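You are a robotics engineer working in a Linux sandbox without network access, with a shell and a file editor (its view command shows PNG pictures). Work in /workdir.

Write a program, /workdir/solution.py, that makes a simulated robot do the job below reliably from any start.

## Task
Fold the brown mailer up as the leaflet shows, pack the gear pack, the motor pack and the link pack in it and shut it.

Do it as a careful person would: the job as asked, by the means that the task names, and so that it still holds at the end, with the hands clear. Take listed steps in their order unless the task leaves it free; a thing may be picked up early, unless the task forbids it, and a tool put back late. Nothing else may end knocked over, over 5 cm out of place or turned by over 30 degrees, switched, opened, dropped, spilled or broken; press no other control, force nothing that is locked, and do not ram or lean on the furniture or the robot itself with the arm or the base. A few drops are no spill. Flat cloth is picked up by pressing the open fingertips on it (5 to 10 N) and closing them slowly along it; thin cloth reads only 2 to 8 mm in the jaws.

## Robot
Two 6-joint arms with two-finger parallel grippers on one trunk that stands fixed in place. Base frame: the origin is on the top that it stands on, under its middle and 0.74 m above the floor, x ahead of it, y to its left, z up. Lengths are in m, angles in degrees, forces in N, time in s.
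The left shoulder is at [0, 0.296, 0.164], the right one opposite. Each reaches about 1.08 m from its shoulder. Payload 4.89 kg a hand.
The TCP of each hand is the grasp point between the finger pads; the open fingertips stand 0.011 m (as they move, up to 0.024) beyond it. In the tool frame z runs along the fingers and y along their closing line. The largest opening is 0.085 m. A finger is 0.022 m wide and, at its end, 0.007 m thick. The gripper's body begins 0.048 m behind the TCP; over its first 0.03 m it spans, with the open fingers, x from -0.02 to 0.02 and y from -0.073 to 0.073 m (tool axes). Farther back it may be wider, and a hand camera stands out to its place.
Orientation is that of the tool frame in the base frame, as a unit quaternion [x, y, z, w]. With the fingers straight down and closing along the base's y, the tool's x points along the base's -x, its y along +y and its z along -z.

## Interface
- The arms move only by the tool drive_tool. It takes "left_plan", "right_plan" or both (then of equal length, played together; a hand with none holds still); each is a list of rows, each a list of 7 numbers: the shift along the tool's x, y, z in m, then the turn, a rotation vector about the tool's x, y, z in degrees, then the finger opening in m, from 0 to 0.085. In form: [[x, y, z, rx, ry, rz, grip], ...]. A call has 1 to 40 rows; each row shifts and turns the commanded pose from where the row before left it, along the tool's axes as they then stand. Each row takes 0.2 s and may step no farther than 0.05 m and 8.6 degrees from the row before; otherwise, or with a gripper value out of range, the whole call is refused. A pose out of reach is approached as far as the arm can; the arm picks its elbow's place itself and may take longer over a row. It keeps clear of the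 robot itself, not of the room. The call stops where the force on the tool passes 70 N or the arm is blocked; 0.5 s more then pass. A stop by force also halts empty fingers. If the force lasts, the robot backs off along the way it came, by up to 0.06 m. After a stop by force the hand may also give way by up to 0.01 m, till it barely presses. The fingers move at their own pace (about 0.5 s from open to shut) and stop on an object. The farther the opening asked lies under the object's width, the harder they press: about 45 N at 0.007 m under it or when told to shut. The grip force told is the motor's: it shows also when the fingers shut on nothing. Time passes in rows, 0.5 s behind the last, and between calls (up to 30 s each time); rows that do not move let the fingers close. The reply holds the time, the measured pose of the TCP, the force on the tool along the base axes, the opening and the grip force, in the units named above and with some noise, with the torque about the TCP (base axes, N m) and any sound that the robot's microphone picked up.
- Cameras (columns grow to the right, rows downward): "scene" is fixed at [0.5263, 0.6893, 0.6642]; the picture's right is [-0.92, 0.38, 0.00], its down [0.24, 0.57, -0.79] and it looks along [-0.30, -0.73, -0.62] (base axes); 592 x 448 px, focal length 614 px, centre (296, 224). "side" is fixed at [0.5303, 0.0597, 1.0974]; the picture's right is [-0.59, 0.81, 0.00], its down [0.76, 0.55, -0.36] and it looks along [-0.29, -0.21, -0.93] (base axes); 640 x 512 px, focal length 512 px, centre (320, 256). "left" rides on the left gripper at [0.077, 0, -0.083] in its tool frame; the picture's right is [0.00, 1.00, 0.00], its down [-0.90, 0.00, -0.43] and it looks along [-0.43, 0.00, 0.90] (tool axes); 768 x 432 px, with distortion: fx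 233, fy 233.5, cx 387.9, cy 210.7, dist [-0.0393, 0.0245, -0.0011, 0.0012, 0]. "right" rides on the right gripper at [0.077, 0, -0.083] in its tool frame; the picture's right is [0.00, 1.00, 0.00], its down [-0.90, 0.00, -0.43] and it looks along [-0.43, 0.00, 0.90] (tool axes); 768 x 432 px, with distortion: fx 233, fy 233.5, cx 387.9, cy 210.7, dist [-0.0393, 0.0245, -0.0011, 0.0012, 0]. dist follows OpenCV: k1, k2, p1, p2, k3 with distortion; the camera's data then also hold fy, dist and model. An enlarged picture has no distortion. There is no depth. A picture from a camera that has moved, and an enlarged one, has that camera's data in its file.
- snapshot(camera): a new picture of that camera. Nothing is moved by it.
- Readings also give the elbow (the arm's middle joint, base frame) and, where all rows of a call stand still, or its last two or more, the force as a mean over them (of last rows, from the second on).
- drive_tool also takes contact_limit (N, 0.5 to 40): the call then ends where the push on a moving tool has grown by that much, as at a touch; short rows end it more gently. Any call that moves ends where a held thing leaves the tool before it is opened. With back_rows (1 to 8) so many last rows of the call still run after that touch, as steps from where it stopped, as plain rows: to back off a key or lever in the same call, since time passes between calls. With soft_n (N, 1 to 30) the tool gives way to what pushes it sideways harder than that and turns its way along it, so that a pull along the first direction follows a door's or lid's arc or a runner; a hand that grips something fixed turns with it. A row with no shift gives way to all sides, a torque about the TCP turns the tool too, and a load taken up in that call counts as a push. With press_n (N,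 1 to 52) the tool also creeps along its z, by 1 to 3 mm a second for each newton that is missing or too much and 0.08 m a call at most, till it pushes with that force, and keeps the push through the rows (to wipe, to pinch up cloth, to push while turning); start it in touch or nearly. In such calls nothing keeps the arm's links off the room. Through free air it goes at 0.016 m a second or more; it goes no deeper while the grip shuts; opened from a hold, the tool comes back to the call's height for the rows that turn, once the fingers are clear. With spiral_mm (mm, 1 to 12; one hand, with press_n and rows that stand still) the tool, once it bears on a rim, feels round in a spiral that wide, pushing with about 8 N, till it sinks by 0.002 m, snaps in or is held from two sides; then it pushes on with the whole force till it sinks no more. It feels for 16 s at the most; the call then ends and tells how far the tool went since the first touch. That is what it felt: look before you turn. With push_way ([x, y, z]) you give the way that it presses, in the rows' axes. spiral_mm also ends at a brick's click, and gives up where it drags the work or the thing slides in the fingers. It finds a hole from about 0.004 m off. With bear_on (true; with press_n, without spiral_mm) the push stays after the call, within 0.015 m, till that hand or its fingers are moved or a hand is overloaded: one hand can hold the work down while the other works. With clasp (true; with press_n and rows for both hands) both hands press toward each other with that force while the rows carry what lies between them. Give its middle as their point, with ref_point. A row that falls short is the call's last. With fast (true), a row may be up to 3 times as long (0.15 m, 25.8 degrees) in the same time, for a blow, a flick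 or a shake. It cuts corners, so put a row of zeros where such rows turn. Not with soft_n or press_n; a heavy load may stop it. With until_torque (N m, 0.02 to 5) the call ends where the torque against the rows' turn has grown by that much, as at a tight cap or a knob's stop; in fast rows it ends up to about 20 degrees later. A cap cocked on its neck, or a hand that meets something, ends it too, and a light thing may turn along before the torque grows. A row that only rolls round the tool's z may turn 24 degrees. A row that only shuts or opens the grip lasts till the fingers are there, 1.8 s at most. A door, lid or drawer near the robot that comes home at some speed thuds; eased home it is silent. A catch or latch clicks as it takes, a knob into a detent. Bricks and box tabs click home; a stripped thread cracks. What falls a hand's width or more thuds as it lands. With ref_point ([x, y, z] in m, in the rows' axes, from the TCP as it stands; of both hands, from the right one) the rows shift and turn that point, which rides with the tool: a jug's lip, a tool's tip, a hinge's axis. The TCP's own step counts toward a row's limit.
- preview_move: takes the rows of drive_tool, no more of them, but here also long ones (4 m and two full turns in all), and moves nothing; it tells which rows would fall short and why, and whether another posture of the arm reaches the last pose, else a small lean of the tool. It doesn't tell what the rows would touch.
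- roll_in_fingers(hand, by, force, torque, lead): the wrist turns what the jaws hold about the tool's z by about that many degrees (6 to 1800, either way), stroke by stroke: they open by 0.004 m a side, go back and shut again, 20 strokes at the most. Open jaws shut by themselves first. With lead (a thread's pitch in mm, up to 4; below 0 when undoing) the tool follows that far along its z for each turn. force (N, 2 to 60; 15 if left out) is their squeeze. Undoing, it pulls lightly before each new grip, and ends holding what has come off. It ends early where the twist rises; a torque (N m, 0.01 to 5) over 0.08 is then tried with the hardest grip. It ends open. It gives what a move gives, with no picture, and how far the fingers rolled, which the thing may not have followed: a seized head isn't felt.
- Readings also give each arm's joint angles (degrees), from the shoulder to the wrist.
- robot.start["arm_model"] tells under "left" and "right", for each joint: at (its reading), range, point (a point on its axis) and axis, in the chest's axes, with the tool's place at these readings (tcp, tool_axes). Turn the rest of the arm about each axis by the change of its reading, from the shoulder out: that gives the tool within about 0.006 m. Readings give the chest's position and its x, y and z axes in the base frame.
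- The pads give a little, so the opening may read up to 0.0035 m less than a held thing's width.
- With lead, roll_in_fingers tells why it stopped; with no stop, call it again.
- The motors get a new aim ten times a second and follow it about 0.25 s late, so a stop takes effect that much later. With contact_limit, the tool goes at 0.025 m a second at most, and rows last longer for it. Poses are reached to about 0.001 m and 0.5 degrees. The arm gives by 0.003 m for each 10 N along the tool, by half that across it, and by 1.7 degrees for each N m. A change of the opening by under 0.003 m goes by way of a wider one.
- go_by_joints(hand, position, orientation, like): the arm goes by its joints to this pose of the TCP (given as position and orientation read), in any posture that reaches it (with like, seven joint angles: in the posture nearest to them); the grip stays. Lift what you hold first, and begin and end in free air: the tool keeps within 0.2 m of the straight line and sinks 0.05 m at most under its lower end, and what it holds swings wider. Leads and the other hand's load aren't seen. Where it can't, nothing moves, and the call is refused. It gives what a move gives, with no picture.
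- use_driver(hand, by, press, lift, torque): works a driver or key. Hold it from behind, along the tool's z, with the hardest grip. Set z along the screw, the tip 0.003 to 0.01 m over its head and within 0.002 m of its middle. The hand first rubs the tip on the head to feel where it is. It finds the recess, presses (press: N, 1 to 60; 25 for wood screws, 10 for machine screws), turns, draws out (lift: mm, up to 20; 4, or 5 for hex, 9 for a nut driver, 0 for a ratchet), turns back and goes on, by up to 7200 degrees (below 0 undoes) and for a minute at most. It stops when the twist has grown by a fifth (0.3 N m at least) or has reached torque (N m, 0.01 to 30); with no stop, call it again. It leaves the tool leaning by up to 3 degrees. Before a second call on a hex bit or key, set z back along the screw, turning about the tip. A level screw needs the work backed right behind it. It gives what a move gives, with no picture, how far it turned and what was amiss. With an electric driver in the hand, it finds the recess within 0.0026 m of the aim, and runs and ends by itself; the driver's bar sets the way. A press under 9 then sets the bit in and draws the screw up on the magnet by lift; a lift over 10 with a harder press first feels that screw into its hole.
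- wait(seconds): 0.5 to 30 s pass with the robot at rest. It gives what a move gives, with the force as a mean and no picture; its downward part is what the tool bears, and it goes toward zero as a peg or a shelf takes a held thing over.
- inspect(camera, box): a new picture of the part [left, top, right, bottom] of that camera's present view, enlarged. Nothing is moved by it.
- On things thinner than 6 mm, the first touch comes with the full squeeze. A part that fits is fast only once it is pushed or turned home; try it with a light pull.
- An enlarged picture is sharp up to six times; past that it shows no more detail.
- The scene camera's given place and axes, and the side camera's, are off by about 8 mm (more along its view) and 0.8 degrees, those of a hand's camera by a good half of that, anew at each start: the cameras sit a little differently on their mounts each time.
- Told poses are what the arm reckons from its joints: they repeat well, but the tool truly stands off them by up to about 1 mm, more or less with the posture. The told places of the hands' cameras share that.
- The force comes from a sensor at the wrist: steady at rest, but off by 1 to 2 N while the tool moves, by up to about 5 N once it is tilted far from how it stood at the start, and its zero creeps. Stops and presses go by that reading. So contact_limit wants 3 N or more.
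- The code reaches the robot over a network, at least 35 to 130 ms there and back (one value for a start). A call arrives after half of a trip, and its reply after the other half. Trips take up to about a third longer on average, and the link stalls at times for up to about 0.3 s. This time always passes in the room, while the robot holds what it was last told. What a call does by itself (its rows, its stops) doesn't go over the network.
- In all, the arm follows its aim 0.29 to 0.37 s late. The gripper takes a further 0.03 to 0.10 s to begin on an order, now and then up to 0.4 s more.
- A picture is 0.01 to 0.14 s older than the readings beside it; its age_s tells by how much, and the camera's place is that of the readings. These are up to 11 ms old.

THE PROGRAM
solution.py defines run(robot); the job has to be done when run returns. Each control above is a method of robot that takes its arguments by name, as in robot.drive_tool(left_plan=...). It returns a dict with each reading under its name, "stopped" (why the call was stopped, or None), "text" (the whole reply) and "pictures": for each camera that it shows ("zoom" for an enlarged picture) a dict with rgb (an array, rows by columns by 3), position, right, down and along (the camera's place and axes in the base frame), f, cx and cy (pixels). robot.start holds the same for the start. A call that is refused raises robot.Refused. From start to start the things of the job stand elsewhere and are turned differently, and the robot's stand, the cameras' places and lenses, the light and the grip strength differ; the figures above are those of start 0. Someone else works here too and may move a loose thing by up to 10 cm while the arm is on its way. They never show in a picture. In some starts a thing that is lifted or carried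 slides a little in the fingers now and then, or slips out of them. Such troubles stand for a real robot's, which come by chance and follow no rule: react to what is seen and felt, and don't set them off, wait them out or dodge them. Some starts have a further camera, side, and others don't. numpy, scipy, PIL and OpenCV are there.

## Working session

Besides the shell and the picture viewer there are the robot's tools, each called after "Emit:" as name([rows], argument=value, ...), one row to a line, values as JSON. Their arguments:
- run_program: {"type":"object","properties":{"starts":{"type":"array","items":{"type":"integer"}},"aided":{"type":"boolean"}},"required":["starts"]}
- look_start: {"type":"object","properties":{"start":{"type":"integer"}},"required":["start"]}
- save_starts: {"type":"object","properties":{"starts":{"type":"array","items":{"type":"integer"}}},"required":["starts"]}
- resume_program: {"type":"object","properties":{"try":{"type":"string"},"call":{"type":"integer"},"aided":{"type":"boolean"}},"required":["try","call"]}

Start 0 reads:
t: 0.0
left_position: [0.5605, 0.0265, 0.255]
left_orientation: [0.0, 1.0, 0.0, 0.0]
left_ft_force: [0.0, 0.0, 0.0]
left_ft_torque: [0.0, 0.0, 0.0]
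left_width: 0.0852
left_grip_force: 0.1
left_joint angles: [26.0, 18.7, 0.0, 81.4, 100.2, 90.0, 26.0]
left_elbow: [0.1799, 0.3538, 0.5662]
right_position: [0.6153, -0.4874, 0.3283]
right_orientation: [0.0, 1.0, 0.0, 0.0]
right_ft_force: [0.0, 0.0, 0.0]
right_ft_torque: [0.0, 0.0, 0.0]
right_width: 0.0852
right_grip_force: 0.1
right_joint angles: [-20.8, 7.0, 0.0, 85.3, 92.3, 90.0, -20.8]
right_elbow: [0.1111, -0.4322, 0.5861]
chest position: [0.0, 0.0, 0.1642]
chest axes: [[1.0, 0.0, 0.0], [0.0, 1.0, 0.0], [0.0, 0.0, 1.0]]
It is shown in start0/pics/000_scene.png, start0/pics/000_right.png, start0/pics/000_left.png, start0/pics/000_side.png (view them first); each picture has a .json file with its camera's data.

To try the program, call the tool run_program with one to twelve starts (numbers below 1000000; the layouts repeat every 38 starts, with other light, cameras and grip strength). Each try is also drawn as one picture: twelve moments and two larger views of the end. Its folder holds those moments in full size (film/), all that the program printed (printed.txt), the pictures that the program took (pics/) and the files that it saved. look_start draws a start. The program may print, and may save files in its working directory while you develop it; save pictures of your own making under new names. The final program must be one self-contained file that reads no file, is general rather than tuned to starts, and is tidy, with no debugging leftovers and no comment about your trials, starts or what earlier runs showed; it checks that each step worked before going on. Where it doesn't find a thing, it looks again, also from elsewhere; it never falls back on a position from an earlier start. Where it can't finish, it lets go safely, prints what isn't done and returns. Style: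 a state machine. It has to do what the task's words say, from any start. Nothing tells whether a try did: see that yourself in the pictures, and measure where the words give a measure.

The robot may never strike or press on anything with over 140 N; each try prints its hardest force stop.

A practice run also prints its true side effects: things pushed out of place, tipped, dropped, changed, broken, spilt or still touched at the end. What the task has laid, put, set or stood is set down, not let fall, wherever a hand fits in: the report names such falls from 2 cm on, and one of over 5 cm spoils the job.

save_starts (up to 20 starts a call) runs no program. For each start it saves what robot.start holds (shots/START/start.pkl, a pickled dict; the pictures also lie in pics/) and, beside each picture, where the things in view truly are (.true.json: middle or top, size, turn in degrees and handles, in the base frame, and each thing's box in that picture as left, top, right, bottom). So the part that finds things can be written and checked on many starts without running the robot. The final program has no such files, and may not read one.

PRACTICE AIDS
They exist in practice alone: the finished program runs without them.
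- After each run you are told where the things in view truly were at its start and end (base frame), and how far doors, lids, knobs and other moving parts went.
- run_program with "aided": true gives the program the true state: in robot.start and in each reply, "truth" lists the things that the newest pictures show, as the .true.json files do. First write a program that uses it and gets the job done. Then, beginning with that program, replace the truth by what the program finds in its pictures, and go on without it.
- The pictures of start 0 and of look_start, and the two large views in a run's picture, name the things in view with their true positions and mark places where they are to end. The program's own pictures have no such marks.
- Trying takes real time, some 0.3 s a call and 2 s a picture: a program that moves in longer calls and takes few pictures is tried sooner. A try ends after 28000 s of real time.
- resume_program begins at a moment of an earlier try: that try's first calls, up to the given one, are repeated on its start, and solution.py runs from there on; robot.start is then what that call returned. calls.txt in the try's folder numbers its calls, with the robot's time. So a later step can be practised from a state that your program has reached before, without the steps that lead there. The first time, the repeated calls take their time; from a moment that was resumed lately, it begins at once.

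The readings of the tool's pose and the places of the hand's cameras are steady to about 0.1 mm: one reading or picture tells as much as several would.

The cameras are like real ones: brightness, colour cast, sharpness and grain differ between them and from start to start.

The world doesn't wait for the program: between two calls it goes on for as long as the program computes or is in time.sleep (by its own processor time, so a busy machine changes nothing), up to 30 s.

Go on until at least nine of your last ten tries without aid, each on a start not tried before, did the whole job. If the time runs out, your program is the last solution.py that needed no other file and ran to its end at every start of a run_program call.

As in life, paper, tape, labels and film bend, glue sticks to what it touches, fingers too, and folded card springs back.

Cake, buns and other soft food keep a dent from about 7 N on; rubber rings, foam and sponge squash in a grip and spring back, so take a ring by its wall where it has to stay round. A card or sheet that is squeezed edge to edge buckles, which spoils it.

```bash
cd /workdir; ls -laR . | head -50; cat start0/pics/*.json; nproc; free -g; python3 -V
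```

```text
.:
total 16
drwxr-xr-x  4 agent agent 4096 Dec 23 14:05 .
drwxr-xr-x 22 root  root  4096 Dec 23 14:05 ..
drwxr-xr-x  2 agent agent 4096 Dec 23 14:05 pics
drwxr-xr-x  3 agent agent 4096 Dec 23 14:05 start0

./pics:
total 8
drwxr-xr-x 2 agent agent 4096 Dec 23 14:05 .
drwxr-xr-x 4 agent agent 4096 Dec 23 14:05 ..

./start0:
total 12
drwxr-xr-x 3 agent agent 4096 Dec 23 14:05 .
drwxr-xr-x 4 agent agent 4096 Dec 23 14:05 ..
drwxr-xr-x 2 agent agent 4096 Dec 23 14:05 pics

./start0/pics:
total 1708
drwxr-xr-x 2 agent agent   4096 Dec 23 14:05 .
drwxr-xr-x 3 agent agent   4096 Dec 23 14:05 ..
-rw-r--r-- 1 agent agent    275 Jan  1  1970 000_left.json
-rw-r--r-- 1 agent agent 390992 Jan  1  1970 000_left.png
-rw-r--r-- 1 agent agent    273 Jan  1  1970 000_right.json
-rw-r--r-- 1 agent agent 426550 Jan  1  1970 000_right.png
-rw-r--r-- 1 agent agent    198 Jan  1  1970 000_scene.json
-rw-r--r-- 1 agent agent 367690 Jan  1  1970 000_scene.png
-rw-r--r-- 1 agent agent    197 Jan  1  1970 000_side.json
-rw-r--r-- 1 agent agent 529461 Jan  1  1970 000_side.png
{"position": [0.4839, 0.0267, 0.3371], "right": [0.0004, 1.0, -0.0011], "down": [0.9031, 0.0002, 0.4295], "along": [0.4295, -0.0012, -0.9031], "f": 233.0, "cx": 387.9, "cy": 210.7, "fy": 233.5, "dist": [-0.0393, 0.0245, -0.0011, 0.0012, 0], "model": "radial", "age_s": 0.032}{"position": [0.5388, -0.4869, 0.4116], "right": [-0.0004, 1.0, -0.0005], "down": [0.9029, 0.0005, 0.43], "along": [0.43, -0.0003, -0.9029], "f": 233.0, "cx": 387.9, "cy": 210.7, "fy": 233.5, "dist": [-0.0393, 0.0245, -0.0011, 0.0012, 0], "model": "radial", "age_s": 0.044}{"position": [0.5263, 0.6893, 0.6642], "right": [-0.9243, 0.3815, 0.0], "down": [0.2363, 0.5725, -0.7851], "along": [-0.2996, -0.7257, -0.6193], "f": 613.6, "cx": 296.0, "cy":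 224.0, "age_s": 0.119}{"position": [0.5303, 0.0597, 1.0974], "right": [-0.5852, 0.8109, 0.0], "down": [0.7562, 0.5458, -0.361], "along": [-0.2927, -0.2113, -0.9326], "f": 512.3, "cx": 320.0, "cy": 256.0, "age_s": 0.066}2
               total        used        free      shared  buff/cache   available
Mem:               3           0           3           0           0           3
Swap:              0           0           0
Python 3.13.15
```

View /workdir/start0/pics/000_scene.png

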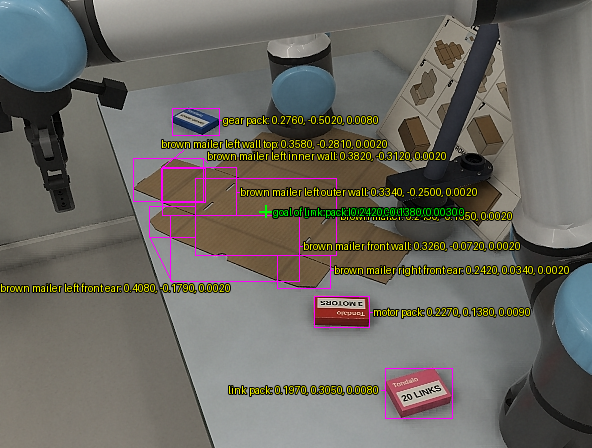

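View /workdir/start0/pics/000_side.png

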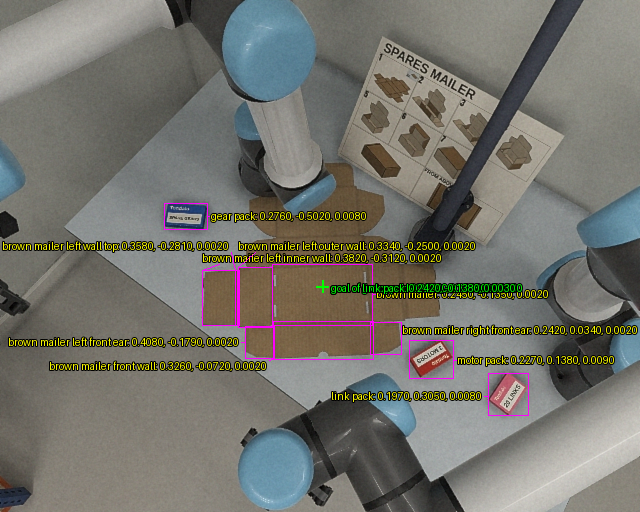

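View /workdir/start0/pics/000_left.png

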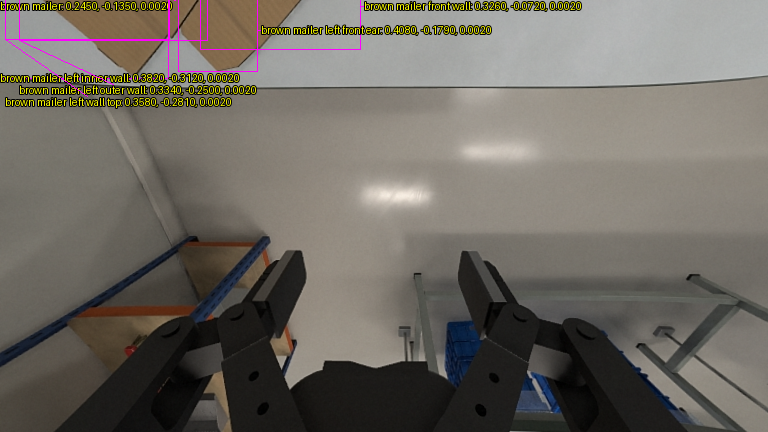

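View /workdir/start0/pics/000_right.png

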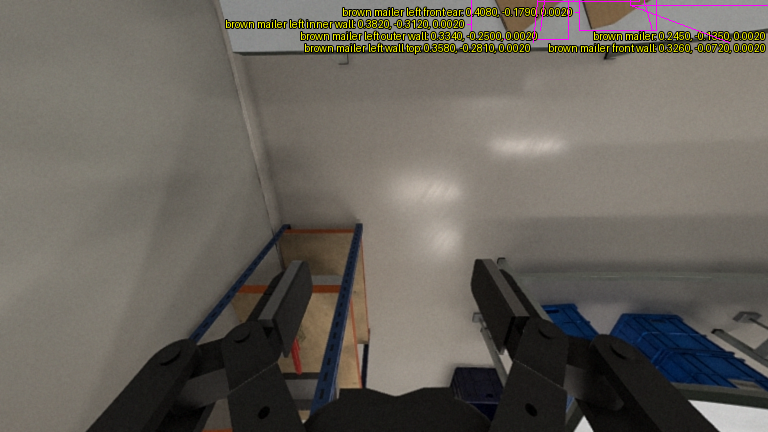

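Emit:
save_starts(starts=[0,1,2,3,4,5,6,7,8,9,10,11,12,13,14,15,16,17,18,19])

```text
shots/0: start.pkl, pics/000_scene.true.json, pics/000_right.true.json, pics/000_left.true.json, pics/000_side.true.json
shots/1: start.pkl, pics/000_scene.true.json, pics/000_right.true.json, pics/000_left.true.json, pics/000_side.true.json
shots/2: start.pkl, pics/000_scene.true.json, pics/000_right.true.json, pics/000_left.true.json, pics/000_side.true.json
shots/3: start.pkl, pics/000_scene.true.json, pics/000_right.true.json, pics/000_left.true.json, pics/000_side.true.json
shots/4: start.pkl, pics/000_scene.true.json, pics/000_right.true.json, pics/000_left.true.json, pics/000_side.true.json
shots/5: start.pkl, pics/000_scene.true.json, pics/000_right.true.json, pics/000_left.true.json, pics/000_side.true.json
shots/6: start.pkl, pics/000_scene.true.json, pics/000_right.true.json, pics/000_left.true.json, pics/000_side.true.json
shots/7: start.pkl, pics/000_scene.true.json, pics/000_right.true.json, pics/000_left.true.json, pics/000_side.true.json
shots/8: start.pkl, pics/000_scene.true.json, pics/000_right.true.json, pics/000_left.true.json, pics/000_side.true.json
shots/9: start.pkl, pics/000_scene.true.json, pics/000_right.true.json, pics/000_left.true.json, pics/000_side.true.json
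shots/10: start.pkl, pics/000_scene.true.json, pics/000_right.true.json, pics/000_left.true.json, pics/000_side.true.json
shots/11: start.pkl, pics/000_scene.true.json, pics/000_right.true.json, pics/000_left.true.json, pics/000_side.true.json
shots/12: start.pkl, pics/000_scene.true.json, pics/000_right.true.json, pics/000_left.true.json, pics/000_side.true.json
shots/13: start.pkl, pics/000_scene.true.json, pics/000_right.true.json, pics/000_left.true.json, pics/000_side.true.json
shots/14: start.pkl, pics/000_scene.true.json, pics/000_right.true.json, pics/000_left.true.json, pics/000_side.true.json
shots/15: start.pkl, pics/000_scene.true.json, pics/000_right.true.json, pics/000_left.true.json, pics/000_side.true.json
shots/16: start.pkl, pics/000_scene.true.json, pics/000_right.true.json, pics/000_left.true.json, pics/000_side.true.json
shots/17: start.pkl, pics/000_scene.true.json, pics/000_right.true.json, pics/000_left.true.json, pics/000_side.true.json
shots/18: start.pkl, pics/000_scene.true.json, pics/000_right.true.json, pics/000_left.true.json, pics/000_side.true.json
shots/19: start.pkl, pics/000_scene.true.json, pics/000_right.true.json, pics/000_left.true.json, pics/000_side.true.json
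```

Emit:
save_starts(starts=[20,21,22,23,24,25,26,27,28,29,30,31,32,33,34,35,36,37])

```text
shots/20: start.pkl, pics/000_scene.true.json, pics/000_right.true.json, pics/000_left.true.json, pics/000_side.true.json
shots/21: start.pkl, pics/000_scene.true.json, pics/000_right.true.json, pics/000_left.true.json, pics/000_side.true.json
shots/22: start.pkl, pics/000_scene.true.json, pics/000_right.true.json, pics/000_left.true.json, pics/000_side.true.json
shots/23: start.pkl, pics/000_scene.true.json, pics/000_right.true.json, pics/000_left.true.json, pics/000_side.true.json
shots/24: start.pkl, pics/000_scene.true.json, pics/000_right.true.json, pics/000_left.true.json, pics/000_side.true.json
shots/25: start.pkl, pics/000_scene.true.json, pics/000_right.true.json, pics/000_left.true.json, pics/000_side.true.json
shots/26: start.pkl, pics/000_scene.true.json, pics/000_right.true.json, pics/000_left.true.json, pics/000_side.true.json
shots/27: start.pkl, pics/000_scene.true.json, pics/000_right.true.json, pics/000_left.true.json, pics/000_side.true.json
shots/28: start.pkl, pics/000_scene.true.json, pics/000_right.true.json, pics/000_left.true.json, pics/000_side.true.json
shots/29: start.pkl, pics/000_scene.true.json, pics/000_right.true.json, pics/000_left.true.json, pics/000_side.true.json
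shots/30: start.pkl, pics/000_scene.true.json, pics/000_right.true.json, pics/000_left.true.json, pics/000_side.true.json
shots/31: start.pkl, pics/000_scene.true.json, pics/000_right.true.json, pics/000_left.true.json, pics/000_side.true.json
shots/32: start.pkl, pics/000_scene.true.json, pics/000_right.true.json, pics/000_left.true.json, pics/000_side.true.json
shots/33: start.pkl, pics/000_scene.true.json, pics/000_right.true.json, pics/000_left.true.json, pics/000_side.true.json
shots/34: start.pkl, pics/000_scene.true.json, pics/000_right.true.json, pics/000_left.true.json, pics/000_side.true.json
shots/35: start.pkl, pics/000_scene.true.json, pics/000_right.true.json, pics/000_left.true.json, pics/000_side.true.json
shots/36: start.pkl, pics/000_scene.true.json, pics/000_right.true.json, pics/000_left.true.json, pics/000_side.true.json
shots/37: start.pkl, pics/000_scene.true.json, pics/000_right.true.json, pics/000_left.true.json, pics/000_side.true.json
```

```bash
cd /workdir; cat shots/0/pics/000_side.true.json; echo; ls shots/0/pics; python3 -c "
import pickle,pprint
d=pickle.load(open('shots/0/start.pkl','rb'))
for k,v in d.items():
    if k=='pictures':
        for c,p in v.items(): print(c,{a:(b if a!='rgb' else b.shape) for a,b in p.items()})
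    else: print(k,':',v)
"; pip list 2>/dev/null
```

```text
{"time_s": 0.0, "things": [{"name": "brown mailer", "centre": [0.245, -0.135, 0.002], "size": [0.216, 0.133, 0.003], "yaw": 128.0, "tilt": 0, "foot_top_z": [0.0, 0.003], "box": [272, 264, 372, 325]}, {"name": "gear pack", "centre": [0.276, -0.502, 0.008], "size": [0.09, 0.055, 0.016], "yaw": 122.0, "tilt": 0, "foot_top_z": [0.0, 0.016], "box": [164, 203, 207, 229]}, {"name": "brown mailer inside", "top": [0.242, -0.138, 0.003], "size": [0.172, 0.106], "yaw": 128.0}, {"name": "motor pack", "centre": [0.227, 0.138, 0.009], "size": [0.08, 0.044, 0.017], "yaw": -25.0, "tilt": 0, "foot_top_z": [0.0, 0.017], "box": [409, 340, 453, 378]}, {"name": "link pack", "centre": [0.197, 0.305, 0.008], "size": [0.07, 0.048, 0.016], "yaw": 176.0, "tilt": 0, "foot_top_z": [0.0, 0.016], "box": [488, 373, 528, 415]}, {"name": "brown mailer front wall", "centre": [0.326, -0.072, 0.002], "moves": "turns", "axis": [0.61, -0.79, 0.0], "pivot": [0.297, -0.094, 0.002], "now": 0.0, "shut_open": [90.0, 0.0], "box": [273, 321, 373, 359]}, {"name": "brown mailer left front ear", "centre": [0.408, -0.179, 0.002], "handles": [[0.42, -0.201, 0.002]], "moves": "turns", "axis": [-0.79, -0.61, 0.0], "pivot": [0.391, -0.154, 0.002], "now": -0.0, "shut_open": [90.0, 0.0], "box": [245, 326, 274, 358]}, {"name": "brown mailer right front ear", "centre": [0.242, 0.034, 0.002], "handles": [[0.224, 0.051, 0.002]], "moves": "turns", "axis": [0.79, 0.61, 0.0], "pivot": [0.262, 0.011, 0.002], "now": -0.0, "shut_open": [90.0, 0.0], "box": [370, 322, 401, 354]}, {"name": "brown mailer left inner wall", "centre": [0.382, -0.312, 0.002], "handles": [[0.4, -0.334, 0.002]], "moves": "turns", "axis": [-0.79, -0.61, 0.0], "pivot": [0.36, -0.284, 0.002], "now": 0.0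, "shut_open": [90.0, 0.0], "box": [202, 270, 237, 325]}, {"name": "brown mailer left outer wall", "centre": [0.334, -0.25, 0.002], "moves": "turns", "axis": [-0.79, -0.61, 0.0], "pivot": [0.311, -0.221, 0.002], "now": 0.0, "shut_open": [90.0, 0.0], "box": [238, 267, 272, 327]}, {"name": "brown mailer left wall top", "centre": [0.358, -0.281, 0.002], "moves": "turns", "axis": [-0.79, -0.61, 0.0], "pivot": [0.356, -0.278, 0.002], "now": 0.0, "shut_open": [90.0, 0.0], "box": [235, 270, 239, 325]}]}
000_left.json
000_left.png
000_left.true.json
000_right.json
000_right.png
000_right.true.json
000_scene.json
000_scene.png
000_scene.true.json
000_side.json
000_side.png
000_side.true.json
stopped : None
text : t: 0.0
left_position: [0.5605, 0.0265, 0.255]
left_orientation: [0.0, 1.0, 0.0, 0.0]
left_ft_force: [0.0, 0.0, 0.0]
left_ft_torque: [0.0, 0.0, 0.0]
left_width: 0.0852
left_grip_force: 0.1
left_joint angles: [26.0, 18.7, 0.0, 81.4, 100.2, 90.0, 26.0]
left_elbow: [0.1799, 0.3538, 0.5662]
right_position: [0.6153, -0.4874, 0.3283]
right_orientation: [0.0, 1.0, 0.0, 0.0]
right_ft_force: [0.0, 0.0, 0.0]
right_ft_torque: [0.0, 0.0, 0.0]
right_width: 0.0852
right_grip_force: 0.1
right_joint angles: [-20.8, 7.0, 0.0, 85.3, 92.3, 90.0, -20.8]
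right_elbow: [0.1111, -0.4322, 0.5861]
chest position: [0.0, 0.0, 0.1642]
chest axes: [[1.0, 0.0, 0.0], [0.0, 1.0, 0.0], [0.0, 0.0, 1.0]]
t : 0.0
left_position : [0.5605, 0.0265, 0.255]
left_orientation : [0.0, 1.0, 0.0, 0.0]
left_ft_force : [0.0, 0.0, 0.0]
left_ft_torque : [0.0, 0.0, 0.0]
left_width : 0.0852
left_grip_force : 0.1
left_joint angles : [26.0, 18.7, 0.0, 81.4, 100.2, 90.0, 26.0]
left_elbow : [0.1799, 0.3538, 0.5662]
right_position : [0.6153, -0.4874, 0.3283]
right_orientation : [0.0, 1.0, 0.0, 0.0]
right_ft_force : [0.0, 0.0, 0.0]
right_ft_torque : [0.0, 0.0, 0.0]
right_width : 0.0852
right_grip_force : 0.1
right_joint angles : [-20.8, 7.0, 0.0, 85.3, 92.3, 90.0, -20.8]
right_elbow : [0.1111, -0.4322, 0.5861]
chest position : [0.0, 0.0, 0.1642]
chest axes : [[1.0, 0.0, 0.0], [0.0, 1.0, 0.0], [0.0, 0.0, 1.0]]
scene {'position': array([0.5263, 0.6893, 0.6642]), 'right': array([-0.9243,  0.3815,  0.    ]), 'down': array([ 0.2363,  0.5725, -0.7851]), 'along': array([-0.2996, -0.7257, -0.6193]), 'f': 613.6, 'cx': 296.0, 'cy': 224.0, 'age_s': 0.119, 'rgb': (448, 592, 3)}
right {'position': array([ 0.5388, -0.4869,  0.4116]), 'right': array([-4.e-04,  1.e+00, -5.e-04]), 'down': array([9.029e-01, 5.000e-04, 4.300e-01]), 'along': array([ 4.300e-01, -3.000e-04, -9.029e-01]), 'f': 233.0, 'cx': 387.9, 'cy': 210.7, 'fy': 233.5, 'dist': array([-0.0393,  0.0245, -0.0011,  0.0012,  0.    ]), 'model': 'radial', 'age_s': 0.044, 'rgb': (432, 768, 3)}
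left {'position': array([0.4839, 0.0267, 0.3371]), 'right': array([ 4.0e-04,  1.0e+00, -1.1e-03]), 'down': array([9.031e-01, 2.000e-04, 4.295e-01]), 'along': array([ 0.4295, -0.0012, -0.9031]), 'f': 233.0, 'cx': 387.9, 'cy': 210.7, 'fy': 233.5, 'dist': array([-0.0393,  0.0245, -0.0011,  0.0012,  0.    ]), 'model': 'radial', 'age_s': 0.032, 'rgb': (432, 768, 3)}
side {'position': array([0.5303, 0.0597, 1.0974]), 'right': array([-0.5852,  0.8109,  0.    ]), 'down': array([ 0.7562,  0.5458, -0.361 ]), 'along': array([-0.2927, -0.2113, -0.9326]), 'f': 512.3, 'cx': 320.0, 'cy': 256.0, 'age_s': 0.066, 'rgb': (512, 640, 3)}
arm_model : {'left': {'at': [26.0, 18.75, 0.0, 81.42, 100.15, 89.96, 26.0], 'range': [[-170.0, 170.0], [-95.0, 112.0], [0.0, 0.0], [2.0, 164.0], [-66.0, 273.0], [-170.0, 170.0], [-175.0, 175.0]], 'point': [[0.06, 0.42, 0.0], [-0.0005, 0.296, 0.0], [-0.0005, 0.296, 0.0], [0.1797, 0.3538, 0.4025], [0.5265, 0.1847, 0.3333], [0.4708, 0.0705, 0.3333], [0.5606, 0.0266, 0.2332]], 'axis': [[0.0, 0.0, -1.0], [0.4384, 0.8988, 0.0], [0.0, 0.0, 0.0], [0.4384, 0.8988, 0.0], [-0.4384, -0.8988, 0.0], [0.8988, -0.4384, -0.0003], [0.0006, 0.0005, 1.0]], 'slides': [False, False, False, False, False, False, False], 'tcp': [0.5605, 0.0265, 0.0912], 'tool_axes': [[-1.0, 0.0001, 0.0006], [0.0001, 1.0, -0.0005], [-0.0006, -0.0005, -1.0]]}, 'right': {'at': [-20.78, 6.96, 0.0, 85.35, 92.3, 89.98, -20.79], 'range': [[-170.0, 170.0], [-95.0, 112.0], [0.0, 0.0], [2.0, 164.0], [-66.0, 273.0], [-170.0, 170.0], [-175.0, 175.0]], 'point': [[0.06, -0.42, 0.0], [0.109, -0.291, 0.0], [0.109, -0.291, 0.0], [0.1106, -0.4317, 0.4219], [0.4768, -0.5707, 0.4061], [0.5219, -0.4519, 0.4061], [0.6154, -0.4874, 0.3061]], 'axis': [[0.0, 0.0, 1.0], [0.3547, 0.935, 0.0], [0.0, 0.0, 0.0], [0.3547, 0.935,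 0.0], [-0.3547, -0.935, 0.0], [-0.935, 0.3547, 0.0], [0.0001, 0.0003, -1.0]], 'slides': [False, False, False, False, False, False, False], 'tcp': [0.6154, -0.4873, 0.1641], 'tool_axes': [[-1.0, -0.0003, -0.0001], [-0.0003, 1.0, 0.0003], [0.0001, 0.0003, -1.0]]}}
```

```bash
cd /workdir; cat > /tmp/a.py <<'E'
import json,glob,pickle
for s in range(38):
    th={}
    for f in glob.glob(f'shots/{s}/pics/*.true.json'):
        for t in json.load(open(f))['things']: th[t['name']]=t
    d=pickle.load(open(f'shots/{s}/start.pkl','rb'))
    m=th.get('brown mailer')
    print(s,m['centre'][:2],m['size'],m['yaw'],'|',' '.join(f"{n[0]}{th[n]['centre'][:2]}{th[n]['yaw']}" for n in ['gear pack','motor pack','link pack'] if n in th), [n for n in th if 'mailer' not in n and 'pack' not in n], list(d['pictures']))
names=set()
for s in range(38):
    for f in glob.glob(f'shots/{s}/pics/*.true.json'):
        for t in json.load(open(f))['things']: names.add((t['name'],str(t.get('size'))))
for n in sorted(names): print(n)
for s in range(38):
    d=pickle.load(open(f'shots/{s}/start.pkl','rb'))
    print(s,d['left_position'],d['right_position'],d['chest position'],d['pictures']['scene']['position'],d['pictures']['side']['position'],d['arm_model']['left']['point'][0],d['arm_model']['right']['point'][0])
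E
python3 /tmp/a.py; python3 -c "
import pkgutil; print([m.name for m in pkgutil.iter_modules() if not m.name.startswith('_')][-80:])"; which gcc g++ cc clang
```

```text
0 [0.245, -0.135] [0.216, 0.133, 0.003] 128.0 | g[0.276, -0.502]122.0 m[0.227, 0.138]-25.0 l[0.197, 0.305]176.0 [] ['scene', 'right', 'left', 'side']
1 [0.306, -0.048] [0.216, 0.133, 0.003] 79.0 | g[0.344, -0.431]-16.0 m[0.181, 0.238]149.0 l[0.2, 0.352]171.0 [] ['scene', 'right', 'left', 'side']
2 [0.269, -0.121] [0.216, 0.133, 0.003] 62.0 | g[0.325, -0.42]124.0 m[0.302, 0.248]-108.0 l[0.061, 0.281]122.0 [] ['scene', 'right', 'left', 'side']
3 [0.23, -0.068] [0.216, 0.133, 0.003] 83.0 | g[0.27, -0.52]146.0 m[0.301, 0.298]148.0 l[0.035, 0.201]-28.0 [] ['scene', 'right', 'left', 'side']
4 [0.347, -0.074] [0.216, 0.133, 0.003] 79.0 | g[0.334, -0.423]169.0 m[0.355, 0.314]-117.0 l[0.085, 0.157]-122.0 [] ['scene', 'right', 'left', 'side']
5 [0.356, 0.002] [0.216, 0.133, 0.003] 101.0 | g[0.184, -0.287]158.0 m[0.075, 0.21]171.0 l[0.207, 0.367]-127.0 [] ['scene', 'right', 'left', 'side']
6 [0.34, -0.075] [0.216, 0.133, 0.003] 85.0 | g[0.234, -0.441]-88.0 m[0.138, 0.247]-72.0 l[0.317, 0.303]161.0 [] ['scene', 'right', 'left', 'side']
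7 [0.306, 0.119] [0.216, 0.133, 0.003] 74.0 | g[0.054, -0.158]-97.0 m[0.338, 0.456]-112.0 l[0.239, 0.377]121.0 [] ['scene', 'right', 'left', 'side']
8 [0.3, -0.008] [0.216, 0.133, 0.003] 98.0 | g[0.182, -0.288]-31.0 m[0.338, 0.365]-65.0 l[0.193, 0.296]171.0 [] ['scene', 'right', 'left', 'side']
9 [0.301, -0.032] [0.216, 0.133, 0.003] 122.0 | g[0.302, -0.471]171.0 m[0.195, 0.327]160.0 l[0.381, 0.259]-19.0 [] ['scene', 'right', 'left', 'side']
10 [0.306, -0.012] [0.216, 0.133, 0.003] 106.0 | g[0.273, -0.391]79.0 m[0.407, 0.303]-172.0 l[0.095, 0.156]-160.0 [] ['scene', 'right', 'left', 'side']
11 [0.274, -0.119] [0.216, 0.133, 0.003] 101.0 | g[0.326, -0.445]-100.0 m[0.366, 0.257]160.0 l[0.164, 0.245]-108.0 [] ['scene', 'right', 'left', 'side']
12 [0.272, 0.007] [0.216, 0.133, 0.003] 92.0 | g[0.137, -0.243]-147.0 m[0.397, 0.288]-121.0 l[0.144, 0.25]166.0 [] ['scene', 'right', 'left', 'side']
13 [0.275, -0.032] [0.216, 0.133, 0.003] 109.0 | g[0.305, -0.382]16.0 m[0.335, 0.234]-129.0 l[0.249, 0.383]22.0 [] ['scene', 'right', 'left', 'side']
14 [0.279, -0.125] [0.216, 0.133, 0.003] 98.0 | g[0.328, -0.473]110.0 m[0.368, 0.306]29.0 l[0.105, 0.211]-30.0 [] ['scene', 'right', 'left', 'side']
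15 [0.279, 0.087] [0.216, 0.133, 0.003] 116.0 | g[0.1, -0.259]-110.0 m[0.297, 0.376]67.0 l[0.286, 0.534]-144.0 [] ['scene', 'right', 'left', 'side']
16 [0.14, 0.007] [0.216, 0.133, 0.003] -86.0 | g[0.207, 0.366]-22.0 m[0.241, -0.38]120.0 l[0.31, -0.278]72.0 ['leaflet'] ['scene', 'right', 'left', 'side']
17 [0.267, -0.07] [0.216, 0.133, 0.003] 104.0 | g[0.196, -0.377]84.0 m[0.082, 0.261]-170.0 l[0.299, 0.257]-12.0 [] ['scene', 'right', 'left', 'side']
18 [0.287, -0.113] [0.216, 0.133, 0.003] 110.0 | g[0.329, -0.514]113.0 m[0.326, 0.221]-99.0 l[0.133, 0.29]80.0 [] ['scene', 'right', 'left', 'side']
19 [0.294, 0.0] [0.216, 0.133, 0.003] 101.0 | g[0.261, -0.406]73.0 m[0.108, 0.204]45.0 l[0.272, 0.443]160.0 [] ['scene', 'right', 'left', 'side']
20 [0.273, -0.086] [0.216, 0.133, 0.003] 77.0 | g[0.299, -0.476]-171.0 m[0.185, 0.3]-160.0 l[0.353, 0.281]175.0 [] ['scene', 'right', 'left', 'side']
21 [0.262, -0.062] [0.216, 0.133, 0.003] 63.0 | g[0.272, -0.416]109.0 m[0.267, 0.245]112.0 l[0.225, 0.354]3.0 [] ['scene', 'right', 'left', 'side']
22 [0.266, 0.051] [0.216, 0.133, 0.003] 103.0 | g[0.278, -0.314]86.0 m[0.339, 0.41]13.0 l[0.19, 0.406]-94.0 [] ['scene', 'right', 'left', 'side']
23 [0.318, -0.01] [0.216, 0.133, 0.003] 109.0 | g[0.264, -0.379]-116.0 m[0.406, 0.272]96.0 l[0.228, 0.337]18.0 [] ['scene', 'right', 'left', 'side']
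24 [0.301, -0.043] [0.216, 0.133, 0.003] 84.0 | g[0.341, -0.376]-134.0 m[0.361, 0.336]80.0 l[0.056, 0.197]122.0 [] ['scene', 'right', 'left', 'side']
25 [0.343, -0.021] [0.216, 0.133, 0.003] 108.0 | g[0.205, -0.382]-91.0 m[0.341, 0.294]34.0 l[0.084, 0.172]151.0 [] ['scene', 'right', 'left', 'side']
26 [0.299, 0.046] [0.216, 0.133, 0.003] 81.0 | g[0.272, -0.313]-145.0 m[0.241, 0.388]155.0 l[0.021, 0.273]134.0 [] ['scene', 'right', 'left', 'side']
27 [0.251, -0.093] [0.216, 0.133, 0.003] 69.0 | g[0.249, -0.419]-17.0 m[0.028, 0.227]-170.0 l[0.3, 0.387]139.0 [] ['scene', 'right', 'left', 'side']
28 [0.317, -0.052] [0.216, 0.133, 0.003] 95.0 | g[0.238, -0.429]64.0 m[0.075, 0.229]-67.0 l[0.277, 0.267]107.0 [] ['scene', 'right', 'left', 'side']
29 [0.262, 0.0] [0.216, 0.133, 0.003] 113.0 | g[0.088, -0.297]78.0 m[0.314, 0.307]9.0 l[0.215, 0.377]108.0 [] ['scene', 'right', 'left', 'side']
30 [0.266, -0.066] [0.216, 0.133, 0.003] 121.0 | g[0.263, -0.538]-10.0 m[0.35, 0.184]-96.0 l[0.317, 0.287]-90.0 [] ['scene', 'right', 'left', 'side']
31 [0.282, -0.094] [0.216, 0.133, 0.003] 74.0 | g[0.3, -0.537]131.0 m[0.202, 0.169]170.0 l[0.186, 0.315]67.0 [] ['scene', 'right', 'left', 'side']
32 [0.31, 0.023] [0.216, 0.133, 0.003] 84.0 | g[0.245, -0.377]-107.0 m[0.26, 0.385]-122.0 l[0.156, 0.295]139.0 [] ['scene', 'right', 'left', 'side']
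33 [0.188, -0.002] [0.216, 0.133, 0.003] 123.0 | g[0.217, -0.434]168.0 m[0.252, 0.32]-167.0 l[0.028, 0.286]157.0 [] ['scene', 'right', 'left', 'side']
34 [0.26, -0.001] [0.216, 0.133, 0.003] 99.0 | g[0.228, -0.367]108.0 m[0.28, 0.397]-139.0 l[0.035, 0.277]-103.0 [] ['scene', 'right', 'left', 'side']
35 [0.307, -0.095] [0.216, 0.133, 0.003] 83.0 | g[0.283, -0.442]39.0 m[0.191, 0.168]121.0 l[0.11, 0.293]146.0 [] ['scene', 'right', 'left', 'side']
36 [0.246, -0.018] [0.216, 0.133, 0.003] 71.0 | g[0.31, -0.463]-106.0 m[0.27, 0.331]170.0 l[0.16, 0.327]170.0 [] ['scene', 'right', 'left', 'side']
37 [0.269, -0.055] [0.216, 0.133, 0.003] 112.0 | g[0.346, -0.368]-153.0 m[0.378, 0.231]-83.0 l[0.223, 0.289]119.0 [] ['scene', 'right', 'left', 'side']
('brown mailer', '[0.216, 0.133, 0.003]')
('brown mailer back wall', 'None')
('brown mailer front wall', 'None')
('brown mailer inside', '[0.172, 0.106]')
('brown mailer left back ear', 'None')
('brown mailer left front ear', 'None')
('brown mailer left inner wall', 'None')
('brown mailer left lid wing', 'None')
('brown mailer left outer wall', 'None')
('brown mailer left wall top', 'None')
('brown mailer lid', 'None')
('brown mailer right back ear', 'None')
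('brown mailer right front ear', 'None')
('brown mailer right inner wall', 'None')
('brown mailer right lid wing', 'None')
('brown mailer right outer wall', 'None')
('brown mailer right wall top', 'None')
('brown mailer tuck flap', 'None')
('gear pack', '[0.09, 0.055, 0.016]')
('leaflet', '[0.42, 0.193, 0.265]')
('link pack', '[0.07, 0.048, 0.016]')
('motor pack', '[0.08, 0.044, 0.017]')
0 [0.5605, 0.0265, 0.255] [0.6153, -0.4874, 0.3283] [0.0, 0.0, 0.1642] [0.5263 0.6893 0.6642] [0.5303 0.0597 1.0974] [0.06, 0.42, 0.0] [0.06, -0.42, 0.0]
1 [0.5265, 0.1955, 0.2644] [0.5023, -0.2504, 0.2801] [0.0001, -0.0002, 0.1637] [ 0.4522 -0.785   0.7463] [0.407  0.0257 1.1164] [0.06, 0.42, 0.0] [0.06, -0.42, 0.0]
2 [0.5546, 0.0845, 0.3074] [0.6692, -0.37, 0.3001] [0.0001, 0.0, 0.164] [0.8864 1.1646 1.1801] [0.6594 0.1315 1.408 ] [0.06, 0.42, 0.0] [0.06, -0.42, 0.0]
3 [0.5426, 0.1431, 0.2881] [0.5614, -0.3956, 0.3068] [-0.0001, 0.0001, 0.164] [0.3846 0.4506 0.9158] [ 0.5775 -0.1156  1.0525] [0.06, 0.42, 0.0] [0.06, -0.42, 0.0]
4 [0.5402, 0.1504, 0.2838] [0.5349, -0.2812, 0.3289] [0.0002, -0.0, 0.1639] [ 0.7055 -0.6396  0.7693] [0.4422 0.176  1.0784] [0.06, 0.42, 0.0] [0.06, -0.42, 0.0]
5 [0.653, 0.3844, 0.2577] [0.5476, -0.1225, 0.3373] [-0.0001, -0.0001, 0.1641] [0.8559 0.6877 1.1465] [0.6775 0.1552 1.4085] [0.06, 0.42, 0.0] [0.06, -0.42, 0.0]
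6 [0.5242, 0.1998, 0.3355] [0.6197, -0.3194, 0.2419] [-0.0001, -0.0001, 0.1642] [0.8307 0.8466 0.8512] [ 0.5898 -0.0882  1.0409] [0.06, 0.42, 0.0] [0.06, -0.42, 0.0]
7 [0.174, 0.8151, 0.3151] [0.4727, 0.0457, 0.2349] [0.0002, -0.0001, 0.1641] [ 0.2147 -0.2816  0.9841] [0.6354 0.2886 1.4676] [0.06, 0.42, 0.0] [0.06, -0.42, 0.0]
8 [0.5537, 0.4193, 0.3111] [0.5591, -0.051, 0.3227] [0.0001, -0.0, 0.164] [ 0.3708 -0.6862  0.7692] [0.3911 0.0989 1.1109] [0.06, 0.42, 0.0] [0.06, -0.42, 0.0]
9 [0.5679, 0.2212, 0.2986] [0.5242, -0.1994, 0.3203] [-0.0002, -0.0001, 0.164] [0.6542 0.9543 0.8487] [ 0.1793 -0.1658  1.1011] [0.06, 0.42, 0.0] [0.06, -0.42, 0.0]
10 [0.5451, 0.2915, 0.2639] [0.6205, -0.2222, 0.3046] [0.0001, -0.0001, 0.1639] [0.7086 0.4035 0.8018] [ 0.4784 -0.2038  1.0299] [0.06, 0.42, 0.0] [0.06, -0.42, 0.0]
11 [0.5325, 0.1754, 0.2986] [0.51, -0.3237, 0.3054] [0.0002, -0.0001, 0.164] [0.3239 0.6765 1.188 ] [ 0.4328 -0.023   1.0831] [0.06, 0.42, 0.0] [0.06, -0.42, 0.0]
12 [0.6458, 0.4224, 0.3117] [0.617, -0.0987, 0.2724] [0.0001, 0.0001, 0.1641] [ 0.5466 -0.6766  0.7318] [0.4879 0.1187 1.1164] [0.06, 0.42, 0.0] [0.06, -0.42, 0.0]
13 [0.5019, 0.25, 0.2848] [0.5378, -0.1597, 0.2527] [-0.0, 0.0002, 0.1638] [ 0.4182 -0.8841  1.1117] [0.3585 0.2797 1.0744] [0.06, 0.42, 0.0] [0.06, -0.42, 0.0]
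14 [0.6421, 0.0845, 0.2681] [0.51, -0.3674, 0.2471] [-0.0, 0.0001, 0.1638] [0.5725 0.6805 1.1525] [ 0.3824 -0.0079  1.0947] [0.06, 0.42, 0.0] [0.06, -0.42, 0.0]
15 [0.1493, 0.7925, 0.2517] [0.4698, 0.0674, 0.2382] [-0.0001, -0.0001, 0.1639] [0.4468 0.9636 0.8514] [0.2922 0.441  1.1706] [0.06, 0.42, 0.0] [0.06, -0.42, 0.0]
16 [0.6425, 0.0798, 0.2439] [0.619, -0.4161, 0.3359] [0.0, 0.0001, 0.1639] [-0.0956 -0.0019  0.8319] [ 0.3096 -0.1263  1.1703] [0.06, 0.42, 0.0] [0.06, -0.42, 0.0]
17 [0.5248, 0.1988, 0.3292] [0.6055, -0.2833, 0.3154] [0.0, 0.0, 0.164] [0.4197 0.6412 0.6841] [ 0.4958 -0.3027  0.9955] [0.06, 0.42, 0.0] [0.06, -0.42, 0.0]
18 [0.5408, 0.1492, 0.2748] [0.5183, -0.2986, 0.2767] [-0.0, 0.0, 0.1641] [ 0.6818 -0.7369  0.7801] [0.4496 0.0491 1.1061] [0.06, 0.42, 0.0] [0.06, -0.42, 0.0]
19 [0.4998, 0.3289, 0.3185] [0.5533, -0.0945, 0.3211] [0.0, -0.0001, 0.1637] [1.0045 0.731  1.5252] [0.4522 0.0413 1.1114] [0.06, 0.42, 0.0] [0.06, -0.42, 0.0]
20 [0.5317, 0.1778, 0.3305] [0.5812, -0.3514, 0.2522] [-0.0001, 0.0001, 0.1641] [0.5648 0.6635 0.6786] [0.373  0.1981 1.0787] [0.06, 0.42, 0.0] [0.06, -0.42, 0.0]
21 [0.6489, 0.2749, 0.2429] [0.512, -0.2316, 0.3195] [0.0001, 0.0001, 0.1639] [-0.1033  0.5426  0.8218] [0.3454 0.152  1.0976] [0.06, 0.42, 0.0] [0.06, -0.42, 0.0]
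22 [0.4158, 0.454, 0.3262] [0.56, -0.0372, 0.2443] [0.0, 0.0, 0.164] [ 0.385  -0.6651  0.7385] [0.3904 0.0707 1.0821] [0.06, 0.42, 0.0] [0.06, -0.42, 0.0]
23 [0.6552, 0.4512, 0.2607] [0.6525, -0.143, 0.2345] [0.0001, -0.0001, 0.1639] [ 0.4999 -0.7993  0.7555] [ 0.5131 -0.1248  1.1598] [0.06, 0.42, 0.0] [0.06, -0.42, 0.0]
24 [0.58, 0.3009, 0.2618] [0.6017, -0.2638, 0.3262] [-0.0001, -0.0, 0.164] [ 0.6548 -0.7441  0.6216] [ 0.4548 -0.186   1.0755] [0.06, 0.42, 0.0] [0.06, -0.42, 0.0]
25 [0.6541, 0.2718, 0.2863] [0.6155, -0.2709, 0.2744] [-0.0002, 0.0, 0.1641] [ 0.3662 -0.7956  0.7365] [ 0.6629 -0.031   1.036 ] [0.06, 0.42, 0.0] [0.06, -0.42, 0.0]
26 [0.6509, 0.4748, 0.312] [0.5544, -0.085, 0.3209] [-0.0, 0.0, 0.164] [0.6494 0.5555 0.9766] [ 4.8510e-01 -4.0000e-04  1.1657e+00] [0.06, 0.42, 0.0] [0.06, -0.42, 0.0]
27 [0.5381, 0.1596, 0.3174] [0.4794, -0.292, 0.3334] [0.0, -0.0001, 0.1641] [0.5651 0.7312 0.6864] [ 0.3427 -0.0911  1.1336] [0.06, 0.42, 0.0] [0.06, -0.42, 0.0]
28 [0.6726, 0.2625, 0.2516] [0.557, -0.3305, 0.2728] [0.0002, -0.0, 0.1641] [-0.1664  0.4615  0.8124] [0.7403 0.1098 1.391 ] [0.06, 0.42, 0.0] [0.06, -0.42, 0.0]
29 [0.491, 0.4046, 0.2959] [0.5595, -0.0413, 0.2839] [0.0001, 0.0, 0.164] [0.7927 0.613  1.14  ] [0.4347 0.0664 1.0572] [0.06, 0.42, 0.0] [0.06, -0.42, 0.0]
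30 [0.5292, 0.1863, 0.3286] [0.5689, -0.3592, 0.2557] [-0.0002, -0.0, 0.1642] [0.4052 0.6865 0.6702] [0.3977 0.1077 1.0989] [0.06, 0.42, 0.0] [0.06, -0.42, 0.0]
31 [0.5587, 0.0577, 0.3266] [0.624, -0.3754, 0.2804] [-0.0, 0.0001, 0.1639] [1.2966 1.2757 1.5452] [0.478  0.1584 1.0677] [0.06, 0.42, 0.0] [0.06, -0.42, 0.0]
32 [0.4954, 0.4087, 0.3041] [0.6261, -0.1465, 0.2479] [0.0, -0.0, 0.1638] [ 0.7817 -0.6259  0.6214] [0.5067 0.1051 1.4216] [0.06, 0.42, 0.0] [0.06, -0.42, 0.0]
33 [0.5654, 0.2993, 0.3217] [0.5441, -0.1364, 0.261] [-0.0002, -0.0001, 0.1641] [ 0.6914 -0.6833  0.7359] [ 0.5124 -0.0414  1.0968] [0.06, 0.42, 0.0] [0.06, -0.42, 0.0]
34 [0.6264, 0.4704, 0.3009] [0.639, -0.0908, 0.2327] [-0.0002, -0.0001, 0.1639] [-0.2103  0.4467  0.9967] [ 0.4159 -0.1463  1.1815] [0.06, 0.42, 0.0] [0.06, -0.42, 0.0]
35 [0.6151, 0.1167, 0.2592] [0.569, -0.3436, 0.3397] [-0.0001, 0.0001, 0.1641] [0.3814 0.5045 0.8858] [ 0.5097 -0.0921  1.0705] [0.06, 0.42, 0.0] [0.06, -0.42, 0.0]
36 [0.5891, 0.3103, 0.2748] [0.5632, -0.2371, 0.2695] [-0.0, 0.0001, 0.1641] [ 0.4053 -0.8645  0.7266] [0.3402 0.0627 1.136 ] [0.06, 0.42, 0.0] [0.06, -0.42, 0.0]
37 [0.6286, 0.2804, 0.3235] [0.5947, -0.2057, 0.2359] [0.0, 0.0001, 0.164] [-0.1714  0.472   0.8244] [0.4326 0.0435 1.0991] [0.06, 0.42, 0.0] [0.06, -0.42, 0.0]
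['socket', 'socketserver', 'sqlite3', 'sre_compile', 'sre_constants', 'sre_parse', 'ssl', 'stat', 'statistics', 'string', 'stringprep', 'struct', 'subprocess', 'symtable', 'sysconfig', 'tabnanny', 'tarfile', 'tempfile', 'test', 'textwrap', 'this', 'threading', 'timeit', 'tkinter', 'token', 'tokenize', 'tomllib', 'trace', 'traceback', 'tracemalloc', 'tty', 'turtle', 'turtledemo', 'types', 'typing', 'unittest', 'urllib', 'uuid', 'venv', 'warnings', 'wave', 'weakref', 'webbrowser', 'wsgiref', 'xml', 'xmlrpc', 'zipapp', 'zipfile', 'zipimport', 'zoneinfo', 'array', 'binascii', 'cmath', 'fcntl', 'grp', 'math', 'mmap', 'pyexpat', 'readline', 'resource', 'select', 'syslog', 'termios', 'unicodedata', 'xxlimited', 'xxlimited_35', 'xxsubtype', 'zlib', 'OpenGL', 'PIL', 'absl', 'etils', 'fsspec', 'glfw', 'importlib_resources', 'mujoco', 'numpy', 'scipy', 'typing_extensions', 'zipp']which: no gcc in (/usr/local/sbin:/usr/local/bin:/usr/sbin:/usr/bin:/sbin:/bin)
which: no g++ in (/usr/local/sbin:/usr/local/bin:/usr/sbin:/usr/bin:/sbin:/bin)
which: no cc in (/usr/local/sbin:/usr/local/bin:/usr/sbin:/usr/bin:/sbin:/bin)
which: no clang in (/usr/local/sbin:/usr/local/bin:/usr/sbin:/usr/bin:/sbin:/bin)
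```

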